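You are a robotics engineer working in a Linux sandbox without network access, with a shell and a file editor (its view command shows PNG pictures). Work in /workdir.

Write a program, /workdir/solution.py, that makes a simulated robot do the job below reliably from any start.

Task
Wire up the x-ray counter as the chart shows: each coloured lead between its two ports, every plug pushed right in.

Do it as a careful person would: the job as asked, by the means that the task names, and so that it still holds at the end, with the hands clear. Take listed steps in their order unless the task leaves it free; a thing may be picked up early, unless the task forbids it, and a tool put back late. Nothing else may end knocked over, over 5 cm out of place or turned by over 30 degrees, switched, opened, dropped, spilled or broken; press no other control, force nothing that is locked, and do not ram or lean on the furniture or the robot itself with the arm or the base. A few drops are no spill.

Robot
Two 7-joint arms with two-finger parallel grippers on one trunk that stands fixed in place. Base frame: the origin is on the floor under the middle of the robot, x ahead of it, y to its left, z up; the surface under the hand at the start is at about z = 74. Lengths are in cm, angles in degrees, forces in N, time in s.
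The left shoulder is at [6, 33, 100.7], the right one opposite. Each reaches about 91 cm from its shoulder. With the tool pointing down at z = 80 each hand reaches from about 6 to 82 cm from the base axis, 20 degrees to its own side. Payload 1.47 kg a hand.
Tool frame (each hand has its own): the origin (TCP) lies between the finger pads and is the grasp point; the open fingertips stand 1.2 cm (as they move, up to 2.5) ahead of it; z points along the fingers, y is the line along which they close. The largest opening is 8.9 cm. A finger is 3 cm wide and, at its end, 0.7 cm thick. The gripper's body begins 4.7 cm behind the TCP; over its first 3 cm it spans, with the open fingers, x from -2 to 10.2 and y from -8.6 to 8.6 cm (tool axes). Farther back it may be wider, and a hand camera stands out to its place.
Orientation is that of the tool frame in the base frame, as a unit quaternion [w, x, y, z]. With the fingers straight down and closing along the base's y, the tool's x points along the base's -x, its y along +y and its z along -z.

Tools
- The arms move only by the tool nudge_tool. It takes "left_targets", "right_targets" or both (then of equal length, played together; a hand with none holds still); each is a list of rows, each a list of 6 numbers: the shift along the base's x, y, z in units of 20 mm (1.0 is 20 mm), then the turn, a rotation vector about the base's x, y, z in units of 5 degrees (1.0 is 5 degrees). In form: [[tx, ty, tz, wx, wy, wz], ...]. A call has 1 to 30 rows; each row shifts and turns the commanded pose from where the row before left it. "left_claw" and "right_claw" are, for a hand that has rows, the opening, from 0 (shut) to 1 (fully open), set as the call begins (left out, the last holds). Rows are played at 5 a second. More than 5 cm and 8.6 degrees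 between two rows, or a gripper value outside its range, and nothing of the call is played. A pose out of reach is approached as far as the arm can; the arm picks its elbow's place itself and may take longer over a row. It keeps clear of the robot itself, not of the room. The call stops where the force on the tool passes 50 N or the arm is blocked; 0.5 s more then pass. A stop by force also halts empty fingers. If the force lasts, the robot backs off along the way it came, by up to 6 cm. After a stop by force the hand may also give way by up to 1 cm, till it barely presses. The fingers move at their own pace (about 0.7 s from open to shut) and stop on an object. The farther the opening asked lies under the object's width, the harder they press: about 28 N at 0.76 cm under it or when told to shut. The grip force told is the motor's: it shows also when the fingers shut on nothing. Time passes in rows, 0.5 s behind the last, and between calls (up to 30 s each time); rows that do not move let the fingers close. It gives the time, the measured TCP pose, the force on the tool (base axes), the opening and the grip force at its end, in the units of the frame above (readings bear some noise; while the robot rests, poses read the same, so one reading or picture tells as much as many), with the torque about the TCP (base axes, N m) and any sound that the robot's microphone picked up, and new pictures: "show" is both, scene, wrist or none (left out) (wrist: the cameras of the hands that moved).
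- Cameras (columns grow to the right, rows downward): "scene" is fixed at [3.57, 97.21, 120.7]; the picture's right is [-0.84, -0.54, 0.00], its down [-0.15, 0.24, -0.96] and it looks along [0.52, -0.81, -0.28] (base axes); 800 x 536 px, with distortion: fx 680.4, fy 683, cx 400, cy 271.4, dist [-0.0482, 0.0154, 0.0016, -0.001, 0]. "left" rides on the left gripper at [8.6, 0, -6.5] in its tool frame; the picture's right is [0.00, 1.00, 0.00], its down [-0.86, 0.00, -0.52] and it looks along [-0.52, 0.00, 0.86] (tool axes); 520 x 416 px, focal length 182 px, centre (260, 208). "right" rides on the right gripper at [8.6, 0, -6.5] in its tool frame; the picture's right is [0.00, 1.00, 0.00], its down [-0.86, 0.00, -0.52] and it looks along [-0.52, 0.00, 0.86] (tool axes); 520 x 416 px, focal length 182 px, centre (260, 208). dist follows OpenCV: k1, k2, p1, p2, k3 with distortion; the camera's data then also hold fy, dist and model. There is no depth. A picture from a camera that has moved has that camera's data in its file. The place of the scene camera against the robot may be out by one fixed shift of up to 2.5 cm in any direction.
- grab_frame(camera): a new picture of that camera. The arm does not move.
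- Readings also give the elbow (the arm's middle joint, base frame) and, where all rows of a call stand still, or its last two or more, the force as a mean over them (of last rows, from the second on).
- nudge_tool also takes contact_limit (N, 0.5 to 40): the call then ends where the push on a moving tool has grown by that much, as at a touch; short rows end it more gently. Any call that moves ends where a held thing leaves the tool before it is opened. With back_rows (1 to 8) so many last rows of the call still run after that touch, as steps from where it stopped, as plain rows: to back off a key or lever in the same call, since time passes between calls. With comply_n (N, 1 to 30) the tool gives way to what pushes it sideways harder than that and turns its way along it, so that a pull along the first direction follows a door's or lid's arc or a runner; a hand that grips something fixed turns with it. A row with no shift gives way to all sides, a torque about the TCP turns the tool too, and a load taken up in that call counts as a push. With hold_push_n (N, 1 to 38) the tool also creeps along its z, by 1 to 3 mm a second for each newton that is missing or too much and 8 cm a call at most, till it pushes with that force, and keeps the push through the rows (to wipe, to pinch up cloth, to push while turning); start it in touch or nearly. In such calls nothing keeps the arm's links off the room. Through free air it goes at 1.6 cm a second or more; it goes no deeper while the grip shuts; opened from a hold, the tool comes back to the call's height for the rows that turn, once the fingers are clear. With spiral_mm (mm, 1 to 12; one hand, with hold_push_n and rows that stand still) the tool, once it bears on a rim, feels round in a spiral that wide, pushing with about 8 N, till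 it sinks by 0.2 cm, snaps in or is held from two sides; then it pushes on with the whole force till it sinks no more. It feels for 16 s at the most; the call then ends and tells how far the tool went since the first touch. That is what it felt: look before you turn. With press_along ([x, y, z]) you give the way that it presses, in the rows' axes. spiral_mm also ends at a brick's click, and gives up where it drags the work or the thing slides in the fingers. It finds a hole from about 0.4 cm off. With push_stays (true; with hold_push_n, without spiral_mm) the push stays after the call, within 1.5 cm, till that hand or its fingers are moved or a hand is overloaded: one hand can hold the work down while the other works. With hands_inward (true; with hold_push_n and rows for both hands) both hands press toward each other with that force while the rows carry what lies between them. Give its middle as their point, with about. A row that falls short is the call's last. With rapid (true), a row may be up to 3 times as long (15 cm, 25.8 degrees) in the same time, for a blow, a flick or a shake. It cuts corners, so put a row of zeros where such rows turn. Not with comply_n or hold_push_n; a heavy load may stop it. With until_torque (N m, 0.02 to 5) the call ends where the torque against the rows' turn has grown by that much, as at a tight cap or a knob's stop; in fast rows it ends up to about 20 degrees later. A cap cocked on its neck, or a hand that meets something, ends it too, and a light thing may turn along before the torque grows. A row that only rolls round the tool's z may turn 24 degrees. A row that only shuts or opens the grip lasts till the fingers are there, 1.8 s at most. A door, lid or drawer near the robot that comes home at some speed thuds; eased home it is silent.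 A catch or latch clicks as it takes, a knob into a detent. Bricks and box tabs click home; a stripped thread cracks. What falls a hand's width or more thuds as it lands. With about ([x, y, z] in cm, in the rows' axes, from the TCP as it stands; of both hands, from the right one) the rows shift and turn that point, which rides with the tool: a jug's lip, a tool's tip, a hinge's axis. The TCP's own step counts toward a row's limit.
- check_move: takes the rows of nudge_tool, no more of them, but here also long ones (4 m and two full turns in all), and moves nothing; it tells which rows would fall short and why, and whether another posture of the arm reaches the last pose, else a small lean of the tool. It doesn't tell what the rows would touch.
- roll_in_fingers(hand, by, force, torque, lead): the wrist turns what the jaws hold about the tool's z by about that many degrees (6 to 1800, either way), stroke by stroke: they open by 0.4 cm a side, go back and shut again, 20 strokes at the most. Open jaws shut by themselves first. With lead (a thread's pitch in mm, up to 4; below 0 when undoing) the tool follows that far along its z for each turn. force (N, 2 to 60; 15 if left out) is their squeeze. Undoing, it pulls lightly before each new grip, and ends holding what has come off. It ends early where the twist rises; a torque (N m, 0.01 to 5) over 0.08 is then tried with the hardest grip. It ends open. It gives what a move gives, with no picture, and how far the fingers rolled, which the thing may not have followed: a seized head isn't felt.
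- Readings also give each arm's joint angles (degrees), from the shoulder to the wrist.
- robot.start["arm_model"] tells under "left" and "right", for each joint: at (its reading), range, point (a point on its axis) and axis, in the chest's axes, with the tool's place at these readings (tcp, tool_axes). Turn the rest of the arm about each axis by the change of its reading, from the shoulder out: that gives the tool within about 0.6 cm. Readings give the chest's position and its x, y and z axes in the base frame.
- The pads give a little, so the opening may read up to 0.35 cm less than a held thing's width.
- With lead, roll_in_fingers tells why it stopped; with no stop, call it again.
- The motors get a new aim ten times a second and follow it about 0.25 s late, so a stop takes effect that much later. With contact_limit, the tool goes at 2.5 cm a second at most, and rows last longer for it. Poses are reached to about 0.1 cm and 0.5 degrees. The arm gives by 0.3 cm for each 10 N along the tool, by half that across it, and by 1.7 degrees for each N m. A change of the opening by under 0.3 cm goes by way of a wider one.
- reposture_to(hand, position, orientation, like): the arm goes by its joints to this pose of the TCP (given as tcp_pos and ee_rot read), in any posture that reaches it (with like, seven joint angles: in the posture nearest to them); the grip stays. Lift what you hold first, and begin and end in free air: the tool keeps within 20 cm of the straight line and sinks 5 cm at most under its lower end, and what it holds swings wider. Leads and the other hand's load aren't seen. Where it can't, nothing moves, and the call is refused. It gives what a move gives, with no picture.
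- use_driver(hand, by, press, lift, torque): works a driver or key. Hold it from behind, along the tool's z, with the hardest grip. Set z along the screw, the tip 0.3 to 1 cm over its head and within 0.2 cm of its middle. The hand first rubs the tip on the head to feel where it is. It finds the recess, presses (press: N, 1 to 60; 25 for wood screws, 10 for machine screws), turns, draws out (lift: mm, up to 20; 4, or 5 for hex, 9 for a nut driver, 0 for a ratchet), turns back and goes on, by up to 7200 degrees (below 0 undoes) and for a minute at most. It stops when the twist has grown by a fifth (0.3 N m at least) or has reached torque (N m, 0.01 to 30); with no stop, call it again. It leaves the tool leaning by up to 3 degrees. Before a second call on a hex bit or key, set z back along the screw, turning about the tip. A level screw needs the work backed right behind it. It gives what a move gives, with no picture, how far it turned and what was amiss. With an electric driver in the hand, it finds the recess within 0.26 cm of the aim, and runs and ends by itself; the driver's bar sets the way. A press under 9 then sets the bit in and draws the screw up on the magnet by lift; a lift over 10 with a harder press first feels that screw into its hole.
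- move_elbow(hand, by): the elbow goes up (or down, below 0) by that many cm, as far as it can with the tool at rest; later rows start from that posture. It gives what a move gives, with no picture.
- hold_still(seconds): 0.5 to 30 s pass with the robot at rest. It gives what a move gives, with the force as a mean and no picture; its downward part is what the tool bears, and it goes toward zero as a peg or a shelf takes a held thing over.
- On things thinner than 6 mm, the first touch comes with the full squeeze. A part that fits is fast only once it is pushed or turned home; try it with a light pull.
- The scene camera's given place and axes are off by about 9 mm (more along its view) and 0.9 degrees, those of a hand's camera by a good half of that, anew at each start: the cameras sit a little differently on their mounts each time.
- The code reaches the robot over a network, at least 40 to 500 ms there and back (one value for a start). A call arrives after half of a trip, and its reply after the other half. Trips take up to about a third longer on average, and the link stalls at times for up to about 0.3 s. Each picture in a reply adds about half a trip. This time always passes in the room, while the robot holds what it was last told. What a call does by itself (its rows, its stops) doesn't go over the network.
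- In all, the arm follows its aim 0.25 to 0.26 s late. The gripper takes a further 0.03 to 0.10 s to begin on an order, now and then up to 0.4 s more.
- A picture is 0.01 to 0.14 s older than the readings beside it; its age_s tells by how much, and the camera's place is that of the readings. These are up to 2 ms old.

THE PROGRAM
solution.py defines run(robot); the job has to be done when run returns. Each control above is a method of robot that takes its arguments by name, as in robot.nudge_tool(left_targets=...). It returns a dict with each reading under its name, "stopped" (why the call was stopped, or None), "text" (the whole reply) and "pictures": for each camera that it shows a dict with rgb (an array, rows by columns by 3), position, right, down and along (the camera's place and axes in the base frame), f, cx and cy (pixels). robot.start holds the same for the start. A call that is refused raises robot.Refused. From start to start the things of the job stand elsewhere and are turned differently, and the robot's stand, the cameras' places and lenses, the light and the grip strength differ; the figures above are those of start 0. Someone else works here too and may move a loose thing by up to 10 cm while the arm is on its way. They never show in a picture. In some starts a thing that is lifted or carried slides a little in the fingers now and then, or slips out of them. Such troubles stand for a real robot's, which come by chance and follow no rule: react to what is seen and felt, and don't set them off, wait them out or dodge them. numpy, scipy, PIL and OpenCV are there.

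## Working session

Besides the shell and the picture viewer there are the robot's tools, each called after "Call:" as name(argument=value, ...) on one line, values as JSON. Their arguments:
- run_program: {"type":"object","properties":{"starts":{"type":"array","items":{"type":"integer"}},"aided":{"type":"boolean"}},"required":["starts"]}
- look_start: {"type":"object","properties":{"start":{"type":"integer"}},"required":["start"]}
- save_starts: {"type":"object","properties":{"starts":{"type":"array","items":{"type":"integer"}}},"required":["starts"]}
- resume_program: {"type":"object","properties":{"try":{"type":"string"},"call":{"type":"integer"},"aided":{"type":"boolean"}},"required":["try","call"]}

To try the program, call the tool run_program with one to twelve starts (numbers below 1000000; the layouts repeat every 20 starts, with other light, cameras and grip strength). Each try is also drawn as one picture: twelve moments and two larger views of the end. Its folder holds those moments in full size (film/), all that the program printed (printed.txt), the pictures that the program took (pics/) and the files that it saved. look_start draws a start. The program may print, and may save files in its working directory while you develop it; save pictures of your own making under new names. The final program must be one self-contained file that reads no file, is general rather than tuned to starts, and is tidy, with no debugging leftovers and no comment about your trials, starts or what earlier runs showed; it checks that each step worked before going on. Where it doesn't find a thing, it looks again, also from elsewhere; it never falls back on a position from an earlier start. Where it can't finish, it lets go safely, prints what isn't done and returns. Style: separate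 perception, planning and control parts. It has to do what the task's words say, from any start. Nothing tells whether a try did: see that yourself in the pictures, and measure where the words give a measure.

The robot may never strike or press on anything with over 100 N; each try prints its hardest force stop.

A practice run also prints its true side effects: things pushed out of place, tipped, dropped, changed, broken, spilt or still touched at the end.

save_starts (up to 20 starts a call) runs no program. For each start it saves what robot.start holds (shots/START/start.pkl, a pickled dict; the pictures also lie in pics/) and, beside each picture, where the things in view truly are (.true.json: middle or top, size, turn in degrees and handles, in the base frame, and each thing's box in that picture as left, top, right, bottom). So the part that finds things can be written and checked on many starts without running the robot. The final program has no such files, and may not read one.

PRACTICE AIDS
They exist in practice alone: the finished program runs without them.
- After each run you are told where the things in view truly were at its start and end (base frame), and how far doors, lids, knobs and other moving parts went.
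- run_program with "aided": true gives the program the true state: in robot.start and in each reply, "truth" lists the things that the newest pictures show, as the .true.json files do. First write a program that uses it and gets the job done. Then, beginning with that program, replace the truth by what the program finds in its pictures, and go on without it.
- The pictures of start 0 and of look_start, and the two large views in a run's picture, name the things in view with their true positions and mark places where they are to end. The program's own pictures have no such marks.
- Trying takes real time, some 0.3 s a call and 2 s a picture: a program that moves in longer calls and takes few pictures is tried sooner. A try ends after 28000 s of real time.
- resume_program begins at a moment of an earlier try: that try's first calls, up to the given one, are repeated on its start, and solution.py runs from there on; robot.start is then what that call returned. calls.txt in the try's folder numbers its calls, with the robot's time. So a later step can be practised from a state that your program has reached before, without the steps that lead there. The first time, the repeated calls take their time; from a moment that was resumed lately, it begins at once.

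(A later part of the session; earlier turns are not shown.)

View /workdir/tmp/a.png

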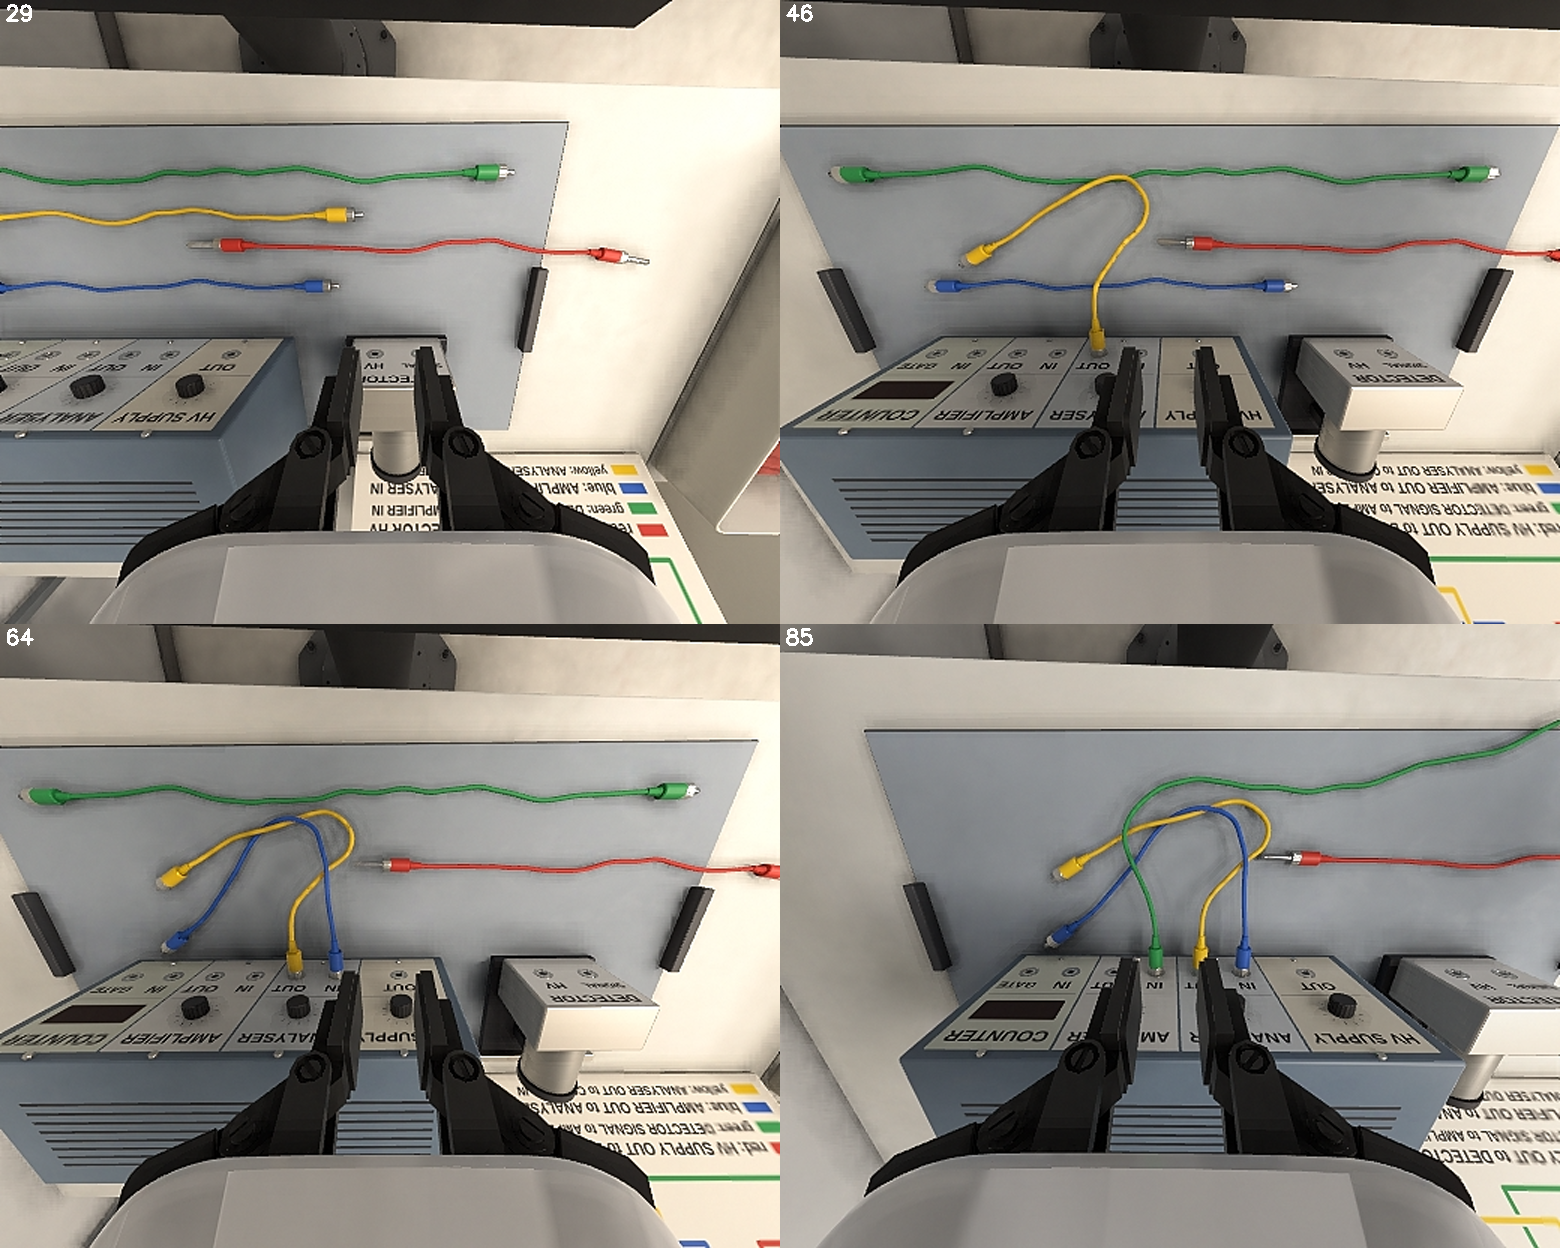

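```bash
cd /workdir && sed -n 200,449p runs/009_start8/log.txt | grep -v "^# fit_plug" | cut -c1-170 | head -190
```

```text
  101 t 318.2 r n 8 p[ -6.67 -15.75  21.32] a[  1.7 -10.1   0. ] F[ 0.1 -0.2  0.1] w2.49 g0 ey-33  PIC 101 
# plug_gap green y-2 gap -0.11 agree 0.89 T[0.06 0.05 0.04] tilt 90
# plug_gap yellow y2 gap -0.13 agree 0.90 T[0.08 0.05 0.04] tilt 90
# find_loose_plugs red (-10.53,11.26,0.70) y-92 p0.0
# find_loose_plugs blue (-9.38,-18.89,0.70) y-32 p0.0
# find_loose_plugs yellow (-11.20,-14.82,0.70) y-53 p0.0
===== connect blue AMPLIFIER OUT right y-18.9
  102 t 323.6 r n11 p[ -4.72 -24.21  11.04] a[-30.3   0.1   0. ] F[ 0.5 -0.1  0.1] w2.49 g0 ey-34  PIC 102 
# find_loose_plugs blue (-9.33,-18.90,0.70) y-32 p0.0
  103 t 326.5 r n 6 p[ -9.46 -32.03  11.27] a[-30.3   0.1   0. ] F[-0.2 -0.4  0.3] w2.49 g0 ey-35  PIC 103 
# plan_grasp open 2.5 sb 2.60 h 2.20 tilt 16.0 bite 0.63 roll 0 cost -2.89
  104 t 330.6 r n10 p[-11.64 -17.34   5.88] a[-30.8  15.7  -0.3] F[ 0.1  0.1 -0.3] w2.49 g0 ey-32  PIC 104 
# plan_grasp open 2.5 sb 2.60 h 2.20 tilt 16.0 bite 0.63 roll 0 cost -2.89
  105 t 333.4 r n 4 p[-11.5  -17.63   4.21] a[-30.5  16.3   0. ] F[0.  0.1 0.1] w2.49 g0 ey-32   
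  106 t 335.7 r n 7 p[-11.45 -17.5    2.95] a[-30.3  15.8   0.2] F[-0.1  0.   0.1] w2.49 g0 ey-32 {'contact_limit': 4.0}  
  107 t 337.1 r n 2 p[-11.45 -17.5    2.96] a[-30.3  15.8   0.2] F[ 0.1 -0.1  0.1] w1.42 g28 ey-32   
  108 t 338.7 r n 4 p[-11.45 -17.6    4.92] a[-30.9  15.8   0.2] F[-0.1 -0.  -0.1] w1.42 g28 ey-31   
  109 t 340.8 r n 5 p[-11.52 -17.53  10.45] a[-30.9  15.8   0.2] F[-0.2 -0.2  0.1] w1.42 g28 ey-33   
  110 t 344.0 r n12 p[-5.59 -6.35  7.48] a[ 1.4 16.2 -0.1] F[ 0.2 -0.2 -0.2] w1.42 g28 ey-31  PIC 110 
        truth-believed [-0.02 -0.06  0.01] tilt 90 believed pitch 0.4
# sits_as_gripped True d -0.08 0.13 -3.8 px -0.4 agree 0.91
# port_shift AMPLIFIER OUT [ 0.12 -0.01  0.  ]
  111 t 346.1 r n 4 p[-4.19 -6.43  7.15] a[ 1.9 15.4 -0.1] F[ 0.3 -0.6 -0.2] w1.42 g27 ey-30   
  112 t 347.5 r n 3 p[-4.11 -6.3   7.22] a[ 1.4 16.2 -0.1] F[-0.4  0.   0.2] w1.42 g28 ey-30   
  113 t 349.9 r n13 p[-3.25 -6.28  7.21] a[ 1.5 15.7  0.1] F[ 0.2 -0.1  0.8] w1.42 g28 ey-30 {'contact_limit': 4.0}  ['stopped in row 8 (right hand): TOUCH']
  114 t 358.3 r n 5 p[-2.51 -6.35  7.26] a[ 1.9 13.1  0.4] F[-7.7 -0.3  1.5] w1.42 g28 ey-30 {'hold_push_n': 10.0, 'spiral_mm': 6.0}  ['the right tool went since the firs
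  115 t 361.5 r n12 p[-2.39 -6.33  7.29] a[ 2.1 11.8  0. ] F[-19.6  -2.1   5.4] w1.42 g28 ey-30 {'hold_push_n': 20.0}  
  116 t 363.3 r n 5 p[-2.42 -6.34  7.25] a[ 2.1 12.6  0.3] F[-2.7 -0.  -0.8] w1.42 g28 ey-30   
  117 t 364.7 r n 2 p[-2.27 -6.34  7.36] a[ 2.  13.3  0.2] F[-0.5 -0.  -0.3] w2.48 g0 ey-30   
  118 t 366.7 r n 6 p[-3.29 -6.39 10.31] a[ 2.  13.3  0.2] F[-0.2 -0.1  0.1] w2.48 g0 ey-31   
  119 t 369.0 r n 7 p[-6.44 -2.91 21.22] a[  1.4 -10.    0. ] F[-0.5  0.1  0.4] w2.48 g0 ey-30  PIC 119 
# plug_gap green y-2 gap 0.05 agree 0.87 T[0.04 0.05 0.04] tilt 90
# plug_gap blue y6 gap -0.0 agree 0.85 T[-0.02  0.05  0.04] tilt 90
# find_loose_plugs red (-10.65,11.23,0.70) y-92 p0.0
# find_loose_plugs yellow (-14.55,-16.08,0.70) y-85 p0.0
===== connect yellow COUNTER IN right y-16.1
  120 t 374.7 r n15 p[-16.1  -23.04  11.15] a[-82.9  -0.2   0.3] F[ 0.2  0.  -0.1] w2.48 g0 ey-32  PIC 120 
# find_loose_plugs yellow (-14.50,-16.06,0.70) y-84 p0.0
  121 t 377.8 r n 6 p[-24.84 -23.67  11.13] a[-82.3   0.1  -0.1] F[-0.7  0.2  0.1] w2.48 g0 ey-32  PIC 121 
# plan_grasp open 2.5 sb 2.60 h 2.20 tilt 16.0 bite 0.63 roll 0 cost -2.89
  122 t 382.1 r n10 p[-14.81 -13.81   5.99] a[-82.8  15.7  -0.3] F[-0.1  0.1 -0.4] w2.48 g0 ey-30  PIC 122 
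# plan_grasp open 2.5 sb 2.60 h 2.20 tilt 16.0 bite 0.63 roll 0 cost -2.89
  123 t 385.1 r n 4 p[-14.77 -13.39   4.23] a[-82.4  16.2  -0. ] F[0.3 0.2 0.1] w2.48 g0 ey-30   
  124 t 387.7 r n 7 p[-14.75 -13.42   2.87] a[-82.8  15.9   0.2] F[-0.2 -0.6  1.4] w2.48 g0 ey-30 {'contact_limit': 4.0}  ['stopped in row 7 (right hand): TOUCH']
  125 t 389.1 r n 2 p[-14.74 -13.41   2.92] a[-82.8  16.    0.3] F[-0.2  0.2  1.6] w1.37 g28 ey-30   
  126 t 390.7 r n 4 p[-14.73 -13.62   4.87] a[-82.8  16.    0.3] F[0.1 0.2 0. ] w1.37 g28 ey-30   
  127 t 392.7 r n 5 p[-14.79 -13.54  10.44] a[-82.8  16.1   0.2] F[-0.2  0.2 -0.4] w1.37 g28 ey-30   
  128 t 398.0 r n22 p[ -5.78 -10.72   7.14] a[ 1.4 16.1 -0.2] F[ 0.2  0.  -0.5] w1.37 g28 ey-31  PIC 128 
        truth-believed [0.   0.02 0.02] tilt 90 believed pitch 0.1
# sits_as_gripped True d 0.01 0.02 -0.2 px -0.1 agree 0.96
# port_shift COUNTER IN [ 0.02 -0.04  0.  ]
  129 t 400.0 r n 4 p[ -4.33 -10.53   7.26] a[ 1.9 15.8  0.2] F[ 0.5 -0.2 -0.2] w1.37 g28 ey-31   
  130 t 401.4 r n 3 p[ -4.26 -10.62   7.23] a[ 1.8 16.1 -0.1] F[-0.3  0.1 -0.4] w1.37 g28 ey-31   
  131 t 403.9 r n13 p[ -3.39 -10.56   7.17] a[ 1.5 16.1 -0.2] F[ 0.   0.3 -1.2] w1.37 g28 ey-31 {'contact_limit': 4.0}  ['stopped in row 8 (right hand): TOUCH']
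  132 t 412.8 r n 5 p[ -2.74 -10.58   7.17] a[ 0.8 14.5  1.2] F[-7.7  0.7  1.8] w1.37 g28 ey-31 {'hold_push_n': 10.0, 'spiral_mm': 6.0}  ['the right tool went since the f
  133 t 416.0 r n12 p[ -2.51 -10.6    7.23] a[ 1.2 13.   0.8] F[-20.   -1.9   6.2] w1.37 g28 ey-31 {'hold_push_n': 20.0}  
  134 t 417.8 r n 5 p[ -2.56 -10.59   7.18] a[ 0.9 14.1  0.9] F[-3.5 -0.3  1.7] w1.37 g28 ey-31   
  135 t 419.3 r n 2 p[ -2.43 -10.6    7.17] a[ 1.1 14.6  1.4] F[-1.1 -0.1  0.5] w2.46 g0 ey-31   
  136 t 421.3 r n 6 p[ -3.44 -10.58  10.3 ] a[ 1.1 14.6  1.4] F[-0.2 -0.2  0.3] w2.46 g0 ey-31   
  137 t 423.5 r n 7 p[-6.48 -4.94 21.03] a[  1.9 -10.   -0.3] F[-0.4  0.2  0.4] w2.46 g0 ey-31  PIC 137 
# plug_gap blue y6 gap 0.0 agree 0.87 T[-0.05  0.09  0.04] tilt 90
# plug_gap blue y-6 gap 0.08 agree 0.87 T[0.   0.09 0.04] tilt 91
# plug_gap yellow y2 gap 0.02 agree 0.90 T[-0.06  0.09  0.04] tilt 91
# find_loose_plugs red (-10.67,11.28,0.70) y-92 p0.0
===== connect red HV SUPPLY OUT right y11.3
  138 t 428.8 r n16 p[-13.08   4.56  11.26] a[-90.6  -0.1   0.1] F[0.  0.2 0. ] w2.46 g0 ey-29  PIC 138 
# find_loose_plugs red (-10.69,11.25,0.70) y-92 p0.0
  139 t 431.6 r n 6 p[-21.94   4.62  11.18] a[-90.6  -0.1   0.1] F[-0.4  0.1  0.1] w2.46 g0 ey-31  PIC 139 
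# plan_grasp open 2.5 sb 2.60 h 2.20 tilt 16.0 bite 0.63 roll 0 cost -2.89
  140 t 435.7 r n10 p[-10.63  13.86   5.95] a[-90.4  16.2  -0.2] F[-0.1 -0.   0. ] w2.46 g0 ey-22  PIC 140 
# plan_grasp open 2.5 sb 2.60 h 2.20 tilt 16.0 bite 0.63 roll 0 cost -2.89
  141 t 438.5 r n 4 p[-10.67  13.83   4.3 ] a[-89.9  15.8   0.2] F[-0.2  0.1  0.1] w2.46 g0 ey-21   
  142 t 440.7 r n 7 p[-10.58  13.87   2.91] a[-89.9  16.1  -0.2] F[ 0.  -0.4 -0.3] w2.46 g0 ey-21 {'contact_limit': 4.0}  
  143 t 442.1 r n 2 p[-10.58  13.87   2.91] a[-89.7  16.1  -0.2] F[-0.1  0.2  0.4] w1.35 g28 ey-21   
  144 t 443.7 r n 4 p[-10.64  13.89   4.83] a[-90.3  16.   -0. ] F[ 0.  -0.1  0. ] w1.35 g29 ey-21   
  145 t 445.8 r n 5 p[-10.64  13.86  10.53] a[-90.3  16.   -0. ] F[ 0.2 -0.1  0. ] w1.35 g28 ey-23   
  146 t 451.3 r n23 p[-7.7  12.81  7.26] a[ 1.5 16.   0.1] F[ 0.3  0.6 -0.1] w1.40 g28 ey-27  PIC 146 
        truth-believed [-0.   -0.05 -0.01] tilt 90 believed pitch -0.1
# sits_as_gripped True d 0.04 -0.05 2.2 px -0.1 agree 0.95
# port_shift HV SUPPLY OUT [-0.16  0.    0.  ]
  147 t 453.1 r n 3 p[-6.23 12.7   7.24] a[ 1.5 16.   0.1] F[ 0.2  0.2 -0.2] w1.40 g27 ey-27   
  148 t 457.1 r n26 p[-4.24 12.85  7.22] a[ 1.7 16.4 -0.1] F[ 1.9  1.9 -0.6] w1.37 g28 ey-27 {'contact_limit': 4.0}  ['stopped in row 16 (right hand): TOUCH']
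  149 t 460.3 r n12 p[-2.45 12.84  7.34] a[ 2.1 14.8 -0.7] F[-12.   -1.6  -2.6] w1.37 g28 ey-27 {'hold_push_n': 20.0}  ['heard: snap']
  150 t 462.1 r n 5 p[-2.45 12.82  7.33] a[ 2.  15.1 -0.3] F[-9.3  1.7 -6. ] w1.37 g28 ey-27   
  151 t 463.9 r n 5 p[-2.47 12.82  7.32] a[ 1.8 15.4 -0.2] F[-3.6  1.2 -6. ] w1.37 g28 ey-27   
  152 t 465.8 r n 2 p[-2.46 12.82  7.32] a[ 1.8 15.5 -0.2] F[ 0.1  0.2 -0.2] w2.46 g0 ey-27   
  153 t 467.8 r n 6 p[-3.13 12.78 10.73] a[ 1.8 16.2 -0.3] F[-0.4 -0.1  0.2] w2.46 g0 ey-28   
  154 t 471.4 r n13 p[-6.59  6.83 21.31] a[  1.6 -10.    0. ] F[ 0.3  0.3 -0.1] w2.46 g0 ey-30  PIC 154 
# plug_gap red y13 gap -0.14 agree 0.88 T[0.2  0.07 0.04] tilt 90
# plug_gap green y-2 gap -0.08 agree 0.89 T[0.18 0.09 0.04] tilt 90
# plug_gap blue y6 gap -0.1 agree 0.87 T[0.12 0.09 0.04] tilt 90
# plug_gap blue y-6 gap -0.06 agree 0.88 T[0.17 0.09 0.04] tilt 91
# plug_gap yellow y-11 gap -0.13 agree 0.91 T[0.15 0.09 0.04] tilt 91
# find_loose_plugs green (-25.66,40.28,-0.10) y114 p0.0
===== connect red DETECTOR HV left y54.8
  155 t 476.2 r n11 p[-14.98 -26.05  22.76] a[-28.6   0.2   0.2] F[-0.3 -0.4 -0. ] w2.46 g0 ey-25   
  156 t 479.3 l n11 p[-9.98 61.87 10.51] a[83.5 -0.2  0.1] F[ 0.1  0.6 -0.6] w2.49 g0 ey42  PIC 156 
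# find_loose_plugs red (-11.03,50.04,-0.10) y87 p0.0
  157 t 482.1 l n 7 p[-21.96  57.17  10.47] a[88.5  0.2  0.1] F[-0.5 -0.2 -0.2] w2.49 g0 ey42  PIC 157 
# plan_grasp open 2.5 sb 2.60 h 2.17 tilt 16.0 bite 0.66 roll 0 cost -2.98
  158 t 486.1 l n10 p[-11.08  47.97   5.32] a[88.5 10.3 -0.1] F[-0.  -0.  -0.4] w2.49 g0 ey41  PIC 158 
# plan_grasp open 2.5 sb 2.60 h 2.17 tilt 16.0 bite 0.66 roll 0 cost -2.98
  159 t 488.9 l n 4 p[-10.98  47.75   3.44] a[88.6 11.5 -0. ] F[ 0.1 -0.5  0. ] w2.49 g0 ey39   
  160 t 490.3 l n 3 p[-11.16  47.82   3.63] a[88.6 11.5 -0. ] F[-0.  -0.2  0.2] w2.49 g0 ey39   
  161 t 492.5 l n 7 p[-11.27  47.57   2.37] a[88.6 11.1 -0.3] F[-0.  -0.   0.1] w2.49 g0 ey38 {'contact_limit': 4.0}  
  162 t 493.9 l n 2 p[-11.26  47.57   2.38] a[88.7 10.8  0. ] F[ 0.1  0.3 -0. ] w1.38 g28 ey38   
  163 t 495.5 l n 4 p[-11.17  47.66   4.16] a[88.6 11.5  0.1] F[-0.2 -0.4  0. ] w1.38 g28 ey40   
  164 t 497.8 l n 6 p[-11.23  47.74  10.46] a[88.6 11.5  0.1] F[-0.2 -0.3  0.3] w1.38 g28 ey44   
  165 t 503.1 l n22 p[-7.57 27.73  7.3 ] a[ 1.7 15.6 -0.2] F[ 0.1 -0.2 -0.7] w1.38 g28 ey40  PIC 165 
        truth-believed [-0.07  0.1  -0.07] tilt 90 believed pitch 0.1
# sits_as_gripped True d 0.13 -0.06 1.9 px 0.8 agree 0.96
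# port_shift DETECTOR HV [0.05 0.   0.  ]
  166 t 505.0 l n 3 p[-6.3  27.74  7.26] a[ 1.7 15.6 -0.2] F[-0.1  0.1 -0.3] w1.38 g28 ey39   
  167 t 508.8 l n27 p[-4.4  27.66  7.24] a[ 1.7 15.2  0.1] F[ 0.9 -0.7 -1.1] w1.35 g28 ey37 {'contact_limit': 4.0}  ['stopped in row 15 (left hand): TOUCH']
  168 t 512.0 l n12 p[-2.57 27.73  7.38] a[ 1.2 13.9  0.4] F[-11.8  -1.5  -3.1] w1.35 g28 ey35 {'hold_push_n': 20.0}  ['heard: snap']
  169 t 513.8 l n 5 p[-2.56 27.77  7.41] a[ 1.3 14.7  0.2] F[ -3.3  -3.3 -11.8] w1.35 g28 ey35   
  170 t 516.0 l n 2 p[-2.56 27.76  7.36] a[ 1.3 14.8  0.2] F[-0.4  0.   0.1] w2.48 g0 ey35   
  171 t 518.1 l n 6 p[-3.1  27.73 10.84] a[ 1.4 15.5  0.2] F[-0.2  0.2  0. ] w2.48 g0 ey41   
  172 t 520.3 l n 7 p[-6.58 22.14 21.27] a[  1.8 -10.    0. ] F[ 0.1 -0.1  0.4] w2.48 g0 ey40  PIC 172 
# plug_gap red y13 gap -0.09 agree 0.88 T[ 0.16  0.01 -0.06] tilt 90
# plug_gap blue y6 gap -0.03 agree 0.88 T[ 0.06  0.04 -0.06] tilt 90
# plug_gap yellow y2 gap -0.05 agree 0.89 T[ 0.13  0.03 -0.06] tilt 91
# find_loose_plugs green (-25.60,40.27,-0.10) y113 p0.0
===== connect green DETECTOR SIGNAL left y40.3
  173 t 526.8 l n19 p[-27.1   42.91  12.17] a[100.7  -1.4   0. ] F[-0.2 -0.3  0.3] w2.48 g0 ey37  PIC 173 ['left hand out of reach, approached as far as the arm can: row 
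!! pick_up HITCH the left hand fell short of its goal
!! connect HITCH the left hand fell short of its goal
===== recover 
  174 t 531.3 l n17 p[-10.26  13.09  20.97] a[ 1.6 22.   0. ] F[ 0.2 -0.5  0.1] w2.48 g0 ey39  PIC 174 
# port_shift COUNTER GATE [0.08 0.03 0.  ]
# port_shift DETECTOR SIGNAL [0.05 0.1  0.  ]
  175 t 534.7 l n11 p[-6.75 42.06 20.94] a[  1.4 -10.1  -0.1] F[-0.2  0.4  0.3] w2.48 g0 ey49  PIC 175 
# plug_gap red y28 gap -0.02 agree 0.87 T[-0.01  0.07 -0.06] tilt 89
# find_loose_plugs green (-25.64,40.29,-0.10) y112 p0.0
===== connect green DETECTOR SIGNAL left y40.3
  176 t 539.3 l n19 p[-25.82  45.07  12.64] a[93.4 -1.6  0.2] F[-0.3 -0.2  0.1] w2.48 g0 ey42  PIC 176 ["left hand out of reach, approached as far as the arm can: row 14 
!! pick_up HITCH the left hand fell short of its goal
!! connect HITCH the left hand fell short of its goal
===== recover 
  177 t 543.8 l n17 p[-10.42  12.88  21.04] a[ 1.8 21.8  0.1] F[ 0.3 -0.1  0.2] w2.48 g0 ey40  PIC 177 
# port_shift COUNTER GATE [0.09 0.02 0.  ]
# port_shift DETECTOR SIGNAL [0.04 0.05 0.  ]
  178 t 547.2 l n11 p[-6.72 42.02 21.23] a[  1.8 -10.   -0.1] F[-0.   0.5 -0. ] w2.48 g0 ey51  PIC 178 
# plug_gap red y28 gap -0.04 agree 0.86 T[-0.01  0.07 -0.06] tilt 89
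# find_loose_plugs green (-25.62,40.25,-0.10) y112 p0.0
===== connect green DETECTOR SIGNAL left y40.2
  179 t 552.4 l n19 p[-26.28  45.33  12.03] a[96.5 -1.5 -0.1] F[ 0.8 -0.3 -0.1] w2.48 g0 ey38  PIC 179 ["left hand out of reach, approached as far as the arm can: row 14 
!! pick_up HITCH the left hand fell short of its goal
!! connect HITCH the left hand fell short of its goal
===== recover 
  180 t 556.9 l n17 p[-10.4   12.83  20.98] a[ 1.7 21.9 -0.1] F[ 0.2 -0.6 -0. ] w2.48 g0 ey39  PIC 180 
# port_shift COUNTER GATE [0.06 0.03 0.  ]
# port_shift DETECTOR SIGNAL [0.01 0.03 0.  ]
  181 t 560.3 l n11 p[-6.63 42.18 21.37] a[  1.5 -10.    0. ] F[0.1 0.2 0. ] w2.48 g0 ey50  PIC 181 
# plug_gap red y28 gap -0.02 agree 0.87 T[-0.01  0.07 -0.06] tilt 89
# find_loose_plugs green (-25.61,40.28,-0.10) y112 p0.0
===== connect green DETECTOR SIGNAL left y40.3
  182 t 565.2 l n19 p[-25.75  44.96  12.6 ] a[92.7 -1.9 -0.1] F[ 0.4 -0.2  0.6] w2.48 g0 ey42  PIC 182 ["left hand out of reach, approached as far as the arm can: row 14 
!! pick_up HITCH the left hand fell short of its goal
!! connect HITCH the left hand fell short of its goal
===== recover 
  183 t 569.5 l n16 p[-10.6   12.8   20.92] a[ 1.7 22.2  0.3] F[ 0.2 -0.2  0.3] w2.48 g0 ey40  PIC 183 
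# port_shift COUNTER GATE [0.08 0.03 0.  ]
# port_shift DETECTOR SIGNAL [0.04 0.04 0.  ]
  184 t 572.8 l n11 p[-6.61 42.33 21.06] a[ 2.  -9.9 -0.1] F[ 0.2  0.3 -0.2] w2.48 g0 ey50  PIC 184 
# plug_gap red y28 gap -0.02 agree 0.88 T[-0.01  0.07 -0.06] tilt 89
# find_loose_plugs green (-25.62,40.27,-0.10) y112 p0.0
===== connect green DETECTOR SIGNAL left y40.3
  185 t 577.7 l n19 p[-25.56  44.92  12.67] a[93.5 -2.1 -0.1] F[-0.2 -0.4  0.3] w2.48 g0 ey43  PIC 185 ["left hand out of reach, approached as far as the arm can: row 14 
!! pick_up HITCH the left hand fell short of its goal
!! connect HITCH the left hand fell short of its goal
===== recover 
  186 t 582.2 l n17 p[-10.46  12.93  21.14] a[ 2.  22.2  0.2] F[ 0.3 -0.3  0. ] w2.48 g0 ey40  PIC 186 
# port_shift COUNTER GATE [ 0.13 -0.07  0.  ]
# port_shift DETECTOR SIGNAL [0.08 0.03 0.  ]
  187 t 585.5 l n11 p[-6.72 42.08 20.98] a[  1.4 -10.   -0.3] F[-0.   0.4  0.1] w2.48 g0 ey51  PIC 187 
# plug_gap red y28 gap -0.02 agree 0.87 T[-0.01  0.07 -0.06] tilt 89
# find_loose_plugs green (-25.63,40.25,-0.10) y112 p0.0
===== connect green DETECTOR SIGNAL left y40.3
  188 t 590.3 l n19 p[-25.52  45.22  12.61] a[93.2 -1.8  0. ] F[ 0.6 -0.8  0.2] w2.48 g0 ey42  PIC 188 ["left hand out of reach, approached as far as the arm can: row 14 
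!! pick_up HITCH the left hand fell short of its goal
!! connect HITCH the left hand fell short of its goal
===== recover 
  189 t 594.6 l n16 p[-10.33  13.04  21.01] a[ 1.5 21.8 -0.1] F[ 0.2 -0.4 -0.1] w2.48 g0 ey40  PIC 189 
# port_shift COUNTER GATE [0.04 0.06 0.  ]
# port_shift DETECTOR SIGNAL [0.01 0.05 0.  ]
  190 t 598.0 l n11 p[-6.83 41.8  21.21] a[  1.8 -10.1   0. ] F[ 0.1  0.6 -0.3] w2.48 g0 ey51  PIC 190 
# plug_gap red y28 gap -0.01 agree 0.87 T[-0.01  0.07 -0.06] tilt 89
# find_loose_plugs green (-25.61,40.28,-0.10) y112 p0.0
===== connect green DETECTOR SIGNAL left y40.3
```

```bash
cd /workdir && ls dev runs runs/008_start0 | head -120 | tr '\n' ' '; grep -h "find_loose\|=====" runs/008_start0/log.txt | head -60 | cut -c1-160
```

```text
dev: base.py build.sh e1.py e2.py e3.py e4.py e5.py e6.py kin.py sheet.py tail.py x1.py x2.py  runs: 002_start3 003_start3 004_start3 005_start14 006_start3 007_start13 007_start18 007_start2 007_start4 008_start3 008_start9 009_start0 009_start1 009_start5 009_start6 009_start7 009_start8 ls: cannot access 'runs/008_start0': No such file or directory
grep: runs/008_start0/log.txt: No such file or directory
```

```bash
cd /workdir && ls runs/008_start3 | tr '\n' ' '; echo; cut -c1-170 runs/008_start3/log.txt | head -120; cat dev/x1.py
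```

```text
calls.txt film film.png log.txt pics printed.txt solution.py v002.pkl v003.pkl v004.pkl v005.pkl v006.pkl v008.pkl v009.pkl v010.pkl v011.pkl v012.pkl v013.pkl v014.pkl v019.pkl v025.pkl v026.pkl v027.pkl v032.pkl v034.pkl v039.pkl v041.pkl v042.pkl v043.pkl v044.pkl v048.pkl v050.pkl v057.pkl v059.pkl v060.pkl v062.pkl v063.pkl v067.pkl v069.pkl v075.pkl v077.pkl v078.pkl v079.pkl v080.pkl v084.pkl v086.pkl v092.pkl v094.pkl v095.pkl v096.pkl v097.pkl v101.pkl v103.pkl v106.pkl v107.pkl v108.pkl v113.pkl v115.pkl v118.pkl v119.pkl v120.pkl v124.pkl v126.pkl v129.pkl v130.pkl v131.pkl v136.pkl v138.pkl v141.pkl v143.pkl v145.pkl v146.pkl v147.pkl v152.pkl v154.pkl v159.pkl v163.pkl v164.pkl v165.pkl v170.pkl v172.pkl v175.pkl v176.pkl v177.pkl v182.pkl v184.pkl v187.pkl 
    1 t   4.5 l n 9 p[-15.18  44.02  23.23] a[30.   0.1 -0.1] F[ 0.3  0.4 -0.4] w2.57 g0 ey52   
    2 t   8.1 r n 7 p[-10.5   -0.12  21.25] a[-0.2 21.8  0. ] F[ 0.4  0.3 -0.4] w2.47 g0 ey-38  PIC 002 
    3 t  10.8 r n 8 p[-8.05  0.86 13.06] a[ 15.5  39.  -20. ] F[ 0.1  0.  -0.3] w2.47 g0 ey-31  PIC 003 
# calibrate right [ 0.36 -0.24 -0.32  0.07 -0.24  0.07] miss 0.03 [49.64 -6.89 74.61] 0.02
    4 t  14.2 r n12 p[-7.74  0.76 14.44] a[-30.  34.  20.] F[-0. -0. -0.] w2.47 g0 ey-32  PIC 004 
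# calibrate right [ 0.24 -0.16 -0.49  0.17 -0.23  0.11] miss 0.03 [49.52 -7.   74.74] -0.01
    5 t  17.2 r n10 p[-4.27 -0.04 20.6 ] a[-0.1  8.3 -0.1] F[-0.5 -0.4  0.1] w2.47 g0 ey-31  PIC 005 
# calibrate right [ 0.24 -0.14 -0.51  0.19 -0.24  0.11] miss 0.02 [49.51 -7.   74.76] -0.02
    6 t  19.3 r n 6 p[-6.68 -8.11 21.13] a[  0.4 -10.3  -0.1] F[-0.4 -0.4 -0.2] w2.47 g0 ey-33  PIC 006 
# find_loose_plugs red (-9.81,-5.71,0.70) y-90 p0.0 0.87
# find_loose_plugs green (-17.19,-22.23,0.70) y-90 p0.0 0.90
# find_loose_plugs blue (-6.10,22.74,0.70) y90 p0.0 0.87; (-6.10,-16.72,0.70) y-90 p0.0 0.87
# find_loose_plugs yellow (-13.50,-13.72,0.70) y-90 p0.0 0.89; (-13.48,25.78,0.70) y90 p0.0 0.88
    7 t  24.6 r n 7 p[-15.01 -26.15  22.99] a[-30.4   0.1   0.3] F[-0.7 -0.5 -0.2] w2.47 g0 ey-43   
    8 t  28.7 l n11 p[-10.05  13.13  21.  ] a[-0.3 22.1  0.2] F[ 0.1 -0.4  0.2] w2.51 g0 ey35  PIC 008 
    9 t  31.3 l n 8 p[-8.28 11.91 13.14] a[-15.4  38.5  19.8] F[ 0.2 -0.  -0.1] w2.51 g0 ey30  PIC 009 
# calibrate left [ 0.29  0.55  0.28 -0.34 -0.09 -0.22] miss 0.01 [49.52 -7.09 74.68] -0.15
   10 t  34.8 l n12 p[-9.35 12.36 14.58] a[ 29.6  34.3 -19.9] F[-0.  -0.  -0.1] w2.54 g0 ey31  PIC 010 
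# calibrate left [ 0.35  0.66  0.15 -0.19 -0.06 -0.25] miss 0.02 [49.44 -7.03 74.78] -0.10
   11 t  37.7 l n10 p[-5.76 13.28 20.58] a[-0.5  8.1 -0.2] F[-0.   0.1  0.2] w2.54 g0 ey32  PIC 011 
# calibrate left [ 0.34  0.66  0.14 -0.19 -0.04 -0.27] miss 0.03 [49.44 -7.03 74.79] -0.06
   12 t  40.0 l n 6 p[-6.81 20.95 21.44] a[ -0.1 -10.2   0.2] F[-0.2 -0.   0.1] w2.54 g0 ey32  PIC 012 
# find_loose_plugs red (-9.81,-5.81,0.70) y-90 p0.0 0.91; (-9.79,37.78,0.70) y90 p0.0 0.89
# find_loose_plugs green (-17.19,40.27,0.70) y90 p0.0 0.90
# find_loose_plugs blue (-6.09,-16.76,0.70) y-90 p0.0 0.90; (-6.12,22.77,0.70) y91 p0.0 0.85
# find_loose_plugs yellow (-13.50,-13.77,0.70) y-90 p0.0 0.92; (-13.49,25.79,0.70) y90 p0.0 0.89
   13 t  47.0 l n16 p[-12.23  44.81  11.19] a[90.   0.2 -0.2] F[0.1 0.1 0.4] w2.54 g0 ey35  PIC 013 
# find_loose_plugs red (-9.81,37.79,0.70) y90 p0.0 0.94
# plan_grasp open 2.5 sb 2.60 h 2.20 tilt 16.0 bite 0.63 roll 0 cost -2.89
   14 t  50.6 l n 9 p[-9.64 34.9   5.79] a[90.2 15.8 -0. ] F[ 0.1 -0.   0. ] w2.56 g0 ey32  PIC 014 
# fit_plug red flat=False (-9.80,37.83,0.69) y90 p1.5 [0.94 0.94]
# fit_plug red flat=True (-9.80,37.79,0.70) y90 p0.0 [0.94 0.93]
# plan_grasp open 2.5 sb 2.60 h 2.20 tilt 16.0 bite 0.63 roll 0 cost -2.89
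   15 t  53.3 l n 4 p[-9.64 35.24  4.34] a[90.2 15.8 -0. ] F[-0.1 -0.1 -0.3] w2.56 g0 ey31   
   16 t  54.6 l n 3 p[-9.79 35.23  4.19] a[89.7 16.2  0.3] F[-0.   0.  -0.3] w2.56 g0 ey32   
   17 t  56.8 l n 7 p[-9.87 35.09  2.84] a[90.3 16.1 -0.4] F[-0.3 -0.1  0.3] w2.54 g0 ey31 {'contact_limit': 4.0}  
   18 t  58.1 l n 2 p[-9.87 35.09  2.87] a[90.3 16.1 -0.4] F[-0.1 -0.   0.7] w1.42 g28 ey32   
   19 t  60.0 l n 6 p[-9.81 35.25  4.87] a[90.4 16.1  0.3] F[-0.2 -0.  -0.3] w1.42 g28 ey32  PIC 019 
        truth-believed [-0.05  0.07  0.01] tilt 90 believed pitch 0.0
   20 t  62.2 l n 5 p[-9.91 35.28 10.61] a[90.4 16.1  0.3] F[-0.2  0.2 -0. ] w1.42 g28 ey33   
   21 t  65.6 l n13 p[-9.7  51.87  3.  ] a[90.2 16.3 -0. ] F[-0.2 -0.  -0.6] w1.42 g28 ey34   
   22 t  67.3 l n 6 p[-9.76 52.33  2.08] a[89.7 15.8 -0.3] F[ 0.1  0.2 -0.2] w1.42 g28 ey34 {'contact_limit': 3.0}  ['stopped in row 5 (left hand): the force on the tool 
   23 t  68.6 l n 2 p[-9.75 52.33  2.08] a[89.7 15.8 -0.3] F[ 0.1 -0.2  0.1] w2.48 g0 ey34   
   24 t  70.8 l n 7 p[-9.73 52.22 10.52] a[89.7 15.8 -0.3] F[-0.2  0.2  0.5] w2.48 g0 ey34   
   25 t  74.8 l n16 p[-6.39 25.18 21.34] a[-0.1 -9.8  0.1] F[ 0.2 -0.2 -0.1] w2.48 g0 ey33  PIC 025 
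# find_loose_plugs red (-10.04,55.03,-0.10) y90 p0.0 0.91; (-10.09,11.38,0.70) y-92 p0.0 0.90
# find_loose_plugs green (-17.18,40.25,0.70) y90 p0.0 0.90
# find_loose_plugs blue (-6.07,-16.80,0.70) y-90 p0.0 0.90; (-6.08,22.73,0.70) y90 p0.0 0.85
# find_loose_plugs yellow (-13.37,-13.79,0.70) y-90 p0.0 0.92; (-13.35,25.80,0.70) y91 p0.0 0.90
===== yellow 1 ANALYSER OUT
   26 t  82.3 l n16 p[-16.12  32.48  11.2 ] a[90.4 -0.3 -0.2] F[-0.5 -0.   0. ] w2.48 g0 ey35  PIC 026 
# find_loose_plugs yellow (-13.34,25.76,0.70) y90 p0.0 0.94
# plan_grasp open 2.5 sb 2.60 h 2.20 tilt 16.0 bite 0.63 roll 0 cost -2.89
   27 t  86.0 l n 9 p[-13.21  23.29   5.68] a[90.2 16.2  0.1] F[ 0.  -0.4 -0.3] w2.48 g0 ey30  PIC 027 
# fit_plug yellow flat=False (-13.34,25.76,0.75) y90 p0.5 [0.94 0.94]
# fit_plug yellow flat=True (-13.34,25.77,0.70) y90 p0.0 [0.94 0.94]
# plan_grasp open 2.5 sb 2.60 h 2.20 tilt 16.0 bite 0.63 roll 0 cost -2.89
   28 t  88.3 l n 3 p[-13.32  23.3    4.25] a[90.2 15.9 -0. ] F[ 0.5  0.  -0.2] w2.48 g0 ey29   
   29 t  89.7 l n 3 p[-13.29  23.07   4.26] a[90.2 15.9 -0. ] F[ 0.  -0.   0.2] w2.48 g0 ey30   
   30 t  91.8 l n 7 p[-13.4   23.17   3.04] a[89.8 15.9  0. ] F[ 0.1 -0.1 -0.3] w2.48 g0 ey29 {'contact_limit': 4.0}  
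   31 t  93.1 l n 2 p[-13.4   23.17   3.06] a[89.7 15.9 -0.1] F[0.4 0.  0.2] w1.36 g28 ey29   
   32 t  94.8 l n 5 p[-13.38  23.2    4.91] a[89.7 16.3  0.2] F[-0.  0.  0.] w1.36 g28 ey30  PIC 032 
        truth-believed [ 0.01 -0.    0.05] tilt 90 believed pitch 0.3
   33 t  96.9 l n 5 p[-13.45  23.23  10.3 ] a[89.7 16.3  0.2] F[-0.4 -0.2  0.2] w1.36 g28 ey31   
   34 t 102.3 l n23 p[-5.67  2.02  7.44] a[ 0.5 15.9  0.1] F[ 0.2 -0.  -0. ] w1.36 g28 ey25  PIC 034 
        truth-believed [ 0.02 -0.01  0.03] tilt 90 believed pitch -0.1
# refind_port ANALYSER OUT [49.44 -4.89 79.79]
   35 t 103.8 l n 3 p[-4.1   2.13  7.36] a[-0.1 15.9  0.1] F[ 0.2  0.2 -0.2] w1.36 g28 ey25   
   36 t 107.2 l n13 p[-2.55  2.13  7.15] a[-0.5 14.8  0.5] F[-14.5   4.6   3.4] w1.39 g28 ey25 {'hold_push_n': 20}  ['heard: snap']
   37 t 108.8 l n 5 p[-2.56  2.15  7.15] a[-0.5 15.1 -0.1] F[-9.9  3.9  1.3] w1.39 g27 ey25   
   38 t 110.5 l n 5 p[-2.58  2.18  7.2 ] a[-0.5 15.5 -0.3] F[-2.6  0.5 -0.7] w1.39 g28 ey25   
   39 t 111.5 l n 1 p[-2.58  2.18  7.2 ] a[-0.5 15.5 -0.3] F[-2.7  0.5 -0.8] w1.39 g28 ey25  PIC 039 
        truth-believed [-0.04 -0.03  0.08] tilt 94 believed pitch -0.4
   40 t 112.9 l n 2 p[-2.45  2.15  7.3 ] a[-0.5 15.9  0.1] F[-0.7  0.2 -0.2] w2.47 g0 ey25   
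   41 t 115.0 l n 7 p[-3.58  2.18 10.3 ] a[-0.5 15.9 -0.1] F[ 0.1 -0.   0. ] w2.47 g0 ey26  PIC 041 
   42 t 118.2 l n11 p[-6.55 18.22 21.15] a[  0.3 -10.    0. ] F[0.3 0.2 0.2] w2.47 g0 ey30  PIC 042 
# find_loose_plugs red (-9.99,55.04,-0.10) y89 p0.0 0.89; (-10.14,11.45,0.70) y-92 p0.0 0.88
# find_loose_plugs green (-17.18,40.26,0.70) y91 p0.0 0.90
# find_loose_plugs blue (-6.07,-16.70,0.70) y-90 p0.0 0.90; (-6.08,22.76,0.70) y90 p0.0 0.86
# find_loose_plugs yellow (-9.70,-13.01,0.70) y-69 p0.0 0.92
===== blue 1 ANALYSER IN
   43 t 125.1 l n16 p[-8.61 29.38 11.54] a[90.   0.2  0. ] F[-0.2  0.   0. ] w2.47 g0 ey30  PIC 043 
# find_loose_plugs blue (-6.04,22.77,0.70) y90 p0.0 0.94
# plan_grasp open 2.0 sb 2.60 h 2.35 tilt 16.0 bite 0.48 roll -5 cost -2.15
   44 t 128.9 l n 9 p[-6.48 20.01  5.95] a[90.  15.9 -4.9] F[ 0.1 -0.1 -0.2] w1.94 g0 ey31  PIC 044 
# fit_plug blue flat=False (-6.05,22.78,0.71) y90 p0.2 [0.94 0.92]
# fit_plug blue flat=True (-6.05,22.78,0.70) y90 p0.0 [0.94 0.92]
# plan_grasp open 2.0 sb 2.60 h 2.35 tilt 16.0 bite 0.48 roll -5 cost -2.15
   45 t 131.4 l n 4 p[-6.43 20.24  4.23] a[90.  15.9 -4.9] F[-0.  -0.4 -0.1] w1.94 g0 ey31   
   46 t 133.5 l n 7 p[-6.2  20.2   3.14] a[90.  15.9 -4.9] F[-0.   0.3 -0.1] w1.94 g0 ey31 {'contact_limit': 4.0}  
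   47 t 134.8 l n 2 p[-6.2  20.2   3.14] a[90.  15.9 -4.9] F[-0.2 -0.2 -0. ] w1.41 g28 ey31   
   48 t 136.5 l n 5 p[-6.41 20.09  5.21] a[90.5 15.9 -5. ] F[-0.  -0.   0.1] w1.41 g28 ey31  PIC 048 
        truth-believed [ 0.05 -0.04  0.03] tilt 90 believed pitch -0.0
   49 t 138.6 l n 5 p[-6.32 20.08 10.55] a[90.4 15.8 -5.2] F[-0.3  0.2 -0.1] w1.41 g28 ey30   
   50 t 144.6 l n26 p[-5.64  6.27  7.23] a[ 0.1 16.1 -0.1] F[ 0.2  0.1 -0.4] w1.41 g28 ey30  PIC 050 
        truth-believed [ 0.02 -0.04  0.02] tilt 90 believed pitch 0.2
# refind_port ANALYSER IN [49.53 -0.68 79.79]
   51 t 146.3 l n 4 p[-4.24  6.38  7.57] a[ 0.1 16.2 -0.1] F[ 0.3 -0.2  0.1] w1.41 g28 ey30   
   52 t 147.6 l n 3 p[-4.26  6.38  7.49] a[-0.4 15.9  0.3] F[-0.   0.2 -0.1] w1.41 g28 ey30   
   53 t 150.9 l n13 p[-2.57  6.3   7.26] a[-0.6 14.5  0.9] F[-14.1   4.4   3. ] w1.41 g28 ey30 {'hold_push_n': 20}  ['heard: snap']
   54 t 152.7 l n 5 p[-2.59  6.33  7.28] a[-0.6 15.2  0.5] F[-8.3  2.   0.7] w1.41 g28 ey30   
   55 t 154.4 l n 5 p[-2.6   6.33  7.28] a[-0.5 15.4  0.4] F[-5.3  1.7  0.9] w1.41 g28 ey30   
   56 t 156.1 l n 5 p[-2.59  6.32  7.44] a[-0.5 15.9  0.4] F[-0.6  0.4 -1.2] w1.36 g27 ey30   
   57 t 157.0 l n 1 p[-2.59  6.32  7.45] a[-0.5 15.9  0.4] F[-0.8  0.4 -1.7] w1.36 g28 ey30  PIC 057 
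        truth-believed [-0.02  0.    0.  ] tilt 91 believed pitch -0.1
   58 t 158.5 l n 2 p[-2.61  6.37  7.52] a[-0.5 15.9  0.4] F[-0.1  0.  -0.3] w2.56 g0 ey30   
   59 t 160.6 l n 7 p[-3.63  6.41 10.41] a[-0.5 15.9  0.4] F[-0.2  0.3 -0.1] w2.56 g0 ey30  PIC 059 
   60 t 163.1 l n 8 p[-6.85 18.   21.38] a[  0.4 -10.1  -0.2] F[-0.4  0.3  0.6] w2.56 g0 ey30  PIC 060 
# find_loose_plugs red (-10.05,55.04,-0.10) y89 p0.0 0.89; (-10.22,11.42,0.70) y-92 p0.0 0.89
# find_loose_plugs green (-17.25,40.27,0.70) y90 p0.0 0.90
# find_loose_plugs blue (-6.10,-16.36,0.70) y-87 p0.0 0.89
# find_loose_plugs yellow (-9.75,-13.04,0.70) y-69 p0.0 0.92
===== green -1 AMPLIFIER IN
   61 t 168.2 l n 9 p[-14.79  43.84  22.8 ] a[29.8 -0.   0.4] F[-0.2  0.6 -0.2] w2.56 g0 ey25   
   62 t 171.3 r n12 p[-19.74 -29.    11.22] a[-89.9  -0.1  -0.1] F[ 0.3 -0.1 -0.2] w2.47 g0 ey-35  PIC 062 
# find_loose_plugs green (-17.18,-22.33,0.70) y-90 p0.0 0.92
# plan_grasp open 2.5 sb 2.60 h 2.20 tilt 16.0 bite 0.63 roll 0 cost -2.89
   63 t 175.1 r n 9 p[-17.2  -19.71   5.85] a[-90.1  16.1   0.2] F[ 0.4  0.1 -0.3] w2.47 g0 ey-32  PIC 063 
# fit_plug green flat=False (-17.18,-22.33,0.69) y-90 p0.7 [0.92 0.93]
# fit_plug green flat=True (-17.18,-22.32,0.70) y-90 p0.0 [0.92 0.92]

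def run(robot):
    t0=_time.time()
    job = Job(robot)
    job.find_rig()
    def end(c, side, arm): return max(job.loose[c], key=lambda p: side * p.p[1])
    try:
        p = end('red', 1, None); arm = job.take_turn('left', p.p)
        job.pick_up(arm, 'red', p)
        job.put_down(arm, p.shifted(arm.rig.crate.R[:, 1] * 17 - UP * 0.8))
        job.rise(arm)
        job.note_plugs(arm, job.travel(arm, job.overview_pose(arm, 25), look=True))
    except Hitch as e: print('drag', e)
    for k, (c, side) in enumerate([('yellow', 1), ('blue', 1), ('green', -1), ('blue', -1), ('yellow', -1), ('red', -1), ('red', 1), ('green', 1)]):
        port = WIRING[c][0 if side > 0 else 1]
        for attempt in range(2):
            _note('=====', c, side, port)
            try:
                if not job.loose[c]: raise Hitch('no plug known')
                p = end(c, side, None); h = choose_hand(p, job.arms['left'].rig.crate)
                arm = job.take_turn(h, p.p, job.arms[h].rig.port(port).p)
                job.pick_up(arm, c, p)
                job.plug_in(arm, port)
                print(c, port, 'ok', arm.reply['clock'])
            except Hitch as e:
                print(c, port, e); job.let_go(arm)
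            job.note_plugs(arm, job.travel(arm, job.overview_pose(arm, 9 + 9 * SIDE[arm.hand]), look=True))
            if port in job.seated: break
    for a in job.arms.values(): job.park(a, 9)
    print('real', _time.time() - t0)
```

```bash
cd /workdir && for r in 008_start3 008_start9 009_start0 009_start1 009_start5 009_start6 009_start7 009_start8; do echo == $r; grep -n "PIC\|find_loose_plugs \(blue\|green\|yellow\)\|=====" runs/$r/log.txt | awk '/=====.*blue/{f=1} f{print} /=====.*green/{if(f) exit}' | grep -v "PIC" | cut -c1-120 | tail -5;  grep "PIC\|=====" runs/$r/log.txt | awk '/=====.*blue/{f=1} /=====.*green/{if(f){print last; exit}} {last=$0}' | cut -c1-20; done
```

```text
== 008_start3
83:# find_loose_plugs blue (-6.04,22.77,0.70) y90 p0.0 0.94
110:# find_loose_plugs green (-17.25,40.27,0.70) y90 p0.0 0.90
111:# find_loose_plugs blue (-6.10,-16.36,0.70) y-87 p0.0 0.89
112:# find_loose_plugs yellow (-9.75,-13.04,0.70) y-69 p0.0 0.92
113:===== green -1 AMPLIFIER IN
   60 t 163.1 l n 8 
== 008_start9
82:# find_loose_plugs blue (-6.17,22.68,0.70) y90 p0.0 0.94
108:# find_loose_plugs green (-17.22,40.35,0.70) y91 p0.0 0.90
109:# find_loose_plugs blue (-5.81,-16.21,0.70) y-88 p0.0 0.89
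110:# find_loose_plugs yellow (-10.91,-13.22,0.70) y-77 p0.0 0.92
111:===== green -1 AMPLIFIER IN
   58 t 161.3 l n 8 
== 009_start0
102:# find_loose_plugs blue (-6.00,22.79,0.70) y90 p0.0
135:# find_loose_plugs green (-17.24,-22.26,0.70) y-90 p0.0; (-17.21,40.30,0.70) y91 p0.0
136:# find_loose_plugs blue (-0.83,-13.70,0.70) y-49 p0.0
137:# find_loose_plugs yellow (-9.45,-12.81,0.70) y-64 p0.0
138:===== connect green AMPLIFIER IN right y-22.3
   66 t 205.8 l n 7 
== 009_start1
102:# find_loose_plugs blue (-6.13,22.78,0.70) y90 p0.0
131:# find_loose_plugs green (-17.20,-22.18,0.70) y-90 p0.0; (-17.18,40.26,0.70) y91 p0.0
132:# find_loose_plugs blue (-0.78,-13.53,0.70) y-47 p0.0
133:# find_loose_plugs yellow (-8.46,-12.64,0.70) y-59 p0.0
134:===== connect green AMPLIFIER IN right y-22.2
   65 t 197.3 l n 7 
== 009_start5
118:# find_loose_plugs blue (-6.07,22.79,0.70) y90 p0.0
150:# find_loose_plugs green (-17.05,-22.20,0.70) y-90 p0.0; (-17.04,40.18,0.70) y91 p0.0
151:# find_loose_plugs blue (-0.74,-14.12,0.70) y-46 p0.0
152:# find_loose_plugs yellow (-10.84,-13.34,0.70) y-77 p0.0
153:===== connect green AMPLIFIER IN right y-22.2
   75 t 228.0 l n 7 
== 009_start6
104:# find_loose_plugs blue (-6.07,22.77,0.70) y90 p0.0
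135:# find_loose_plugs green (-17.17,-22.32,0.70) y-91 p0.0; (-17.17,40.24,0.70) y90 p0.0
136:# find_loose_plugs blue (-3.09,-14.33,0.70) y-48 p0.0
137:# find_loose_plugs yellow (-12.13,-13.77,0.70) y-78 p0.0
138:===== connect green AMPLIFIER IN right y-22.3
   68 t 192.0 l n 7 
== 009_start7
142:===== press_home ANALYSER IN
156:# find_loose_plugs green (-17.03,-22.40,0.70) y-92 p0.0; (-17.29,40.29,0.70) y91 p0.0
157:# find_loose_plugs blue (-5.93,-16.40,0.70) y-92 p0.0
158:# find_loose_plugs yellow (-12.61,-13.61,0.70) y-87 p0.0
159:===== connect green AMPLIFIER IN right y-22.4
   81 t 238.3 l n 7 
== 009_start8
102:# find_loose_plugs blue (-6.04,22.81,0.70) y90 p0.0
131:# find_loose_plugs green (-17.17,-22.18,0.70) y-90 p0.0; (-17.12,40.30,0.70) y91 p0.0
132:# find_loose_plugs blue (-1.28,-13.98,0.70) y-55 p0.0
133:# find_loose_plugs yellow (-8.65,-12.26,0.70) y-59 p0.0
134:===== connect green AMPLIFIER IN right y-22.2
   64 t 208.5 l n 7 
```

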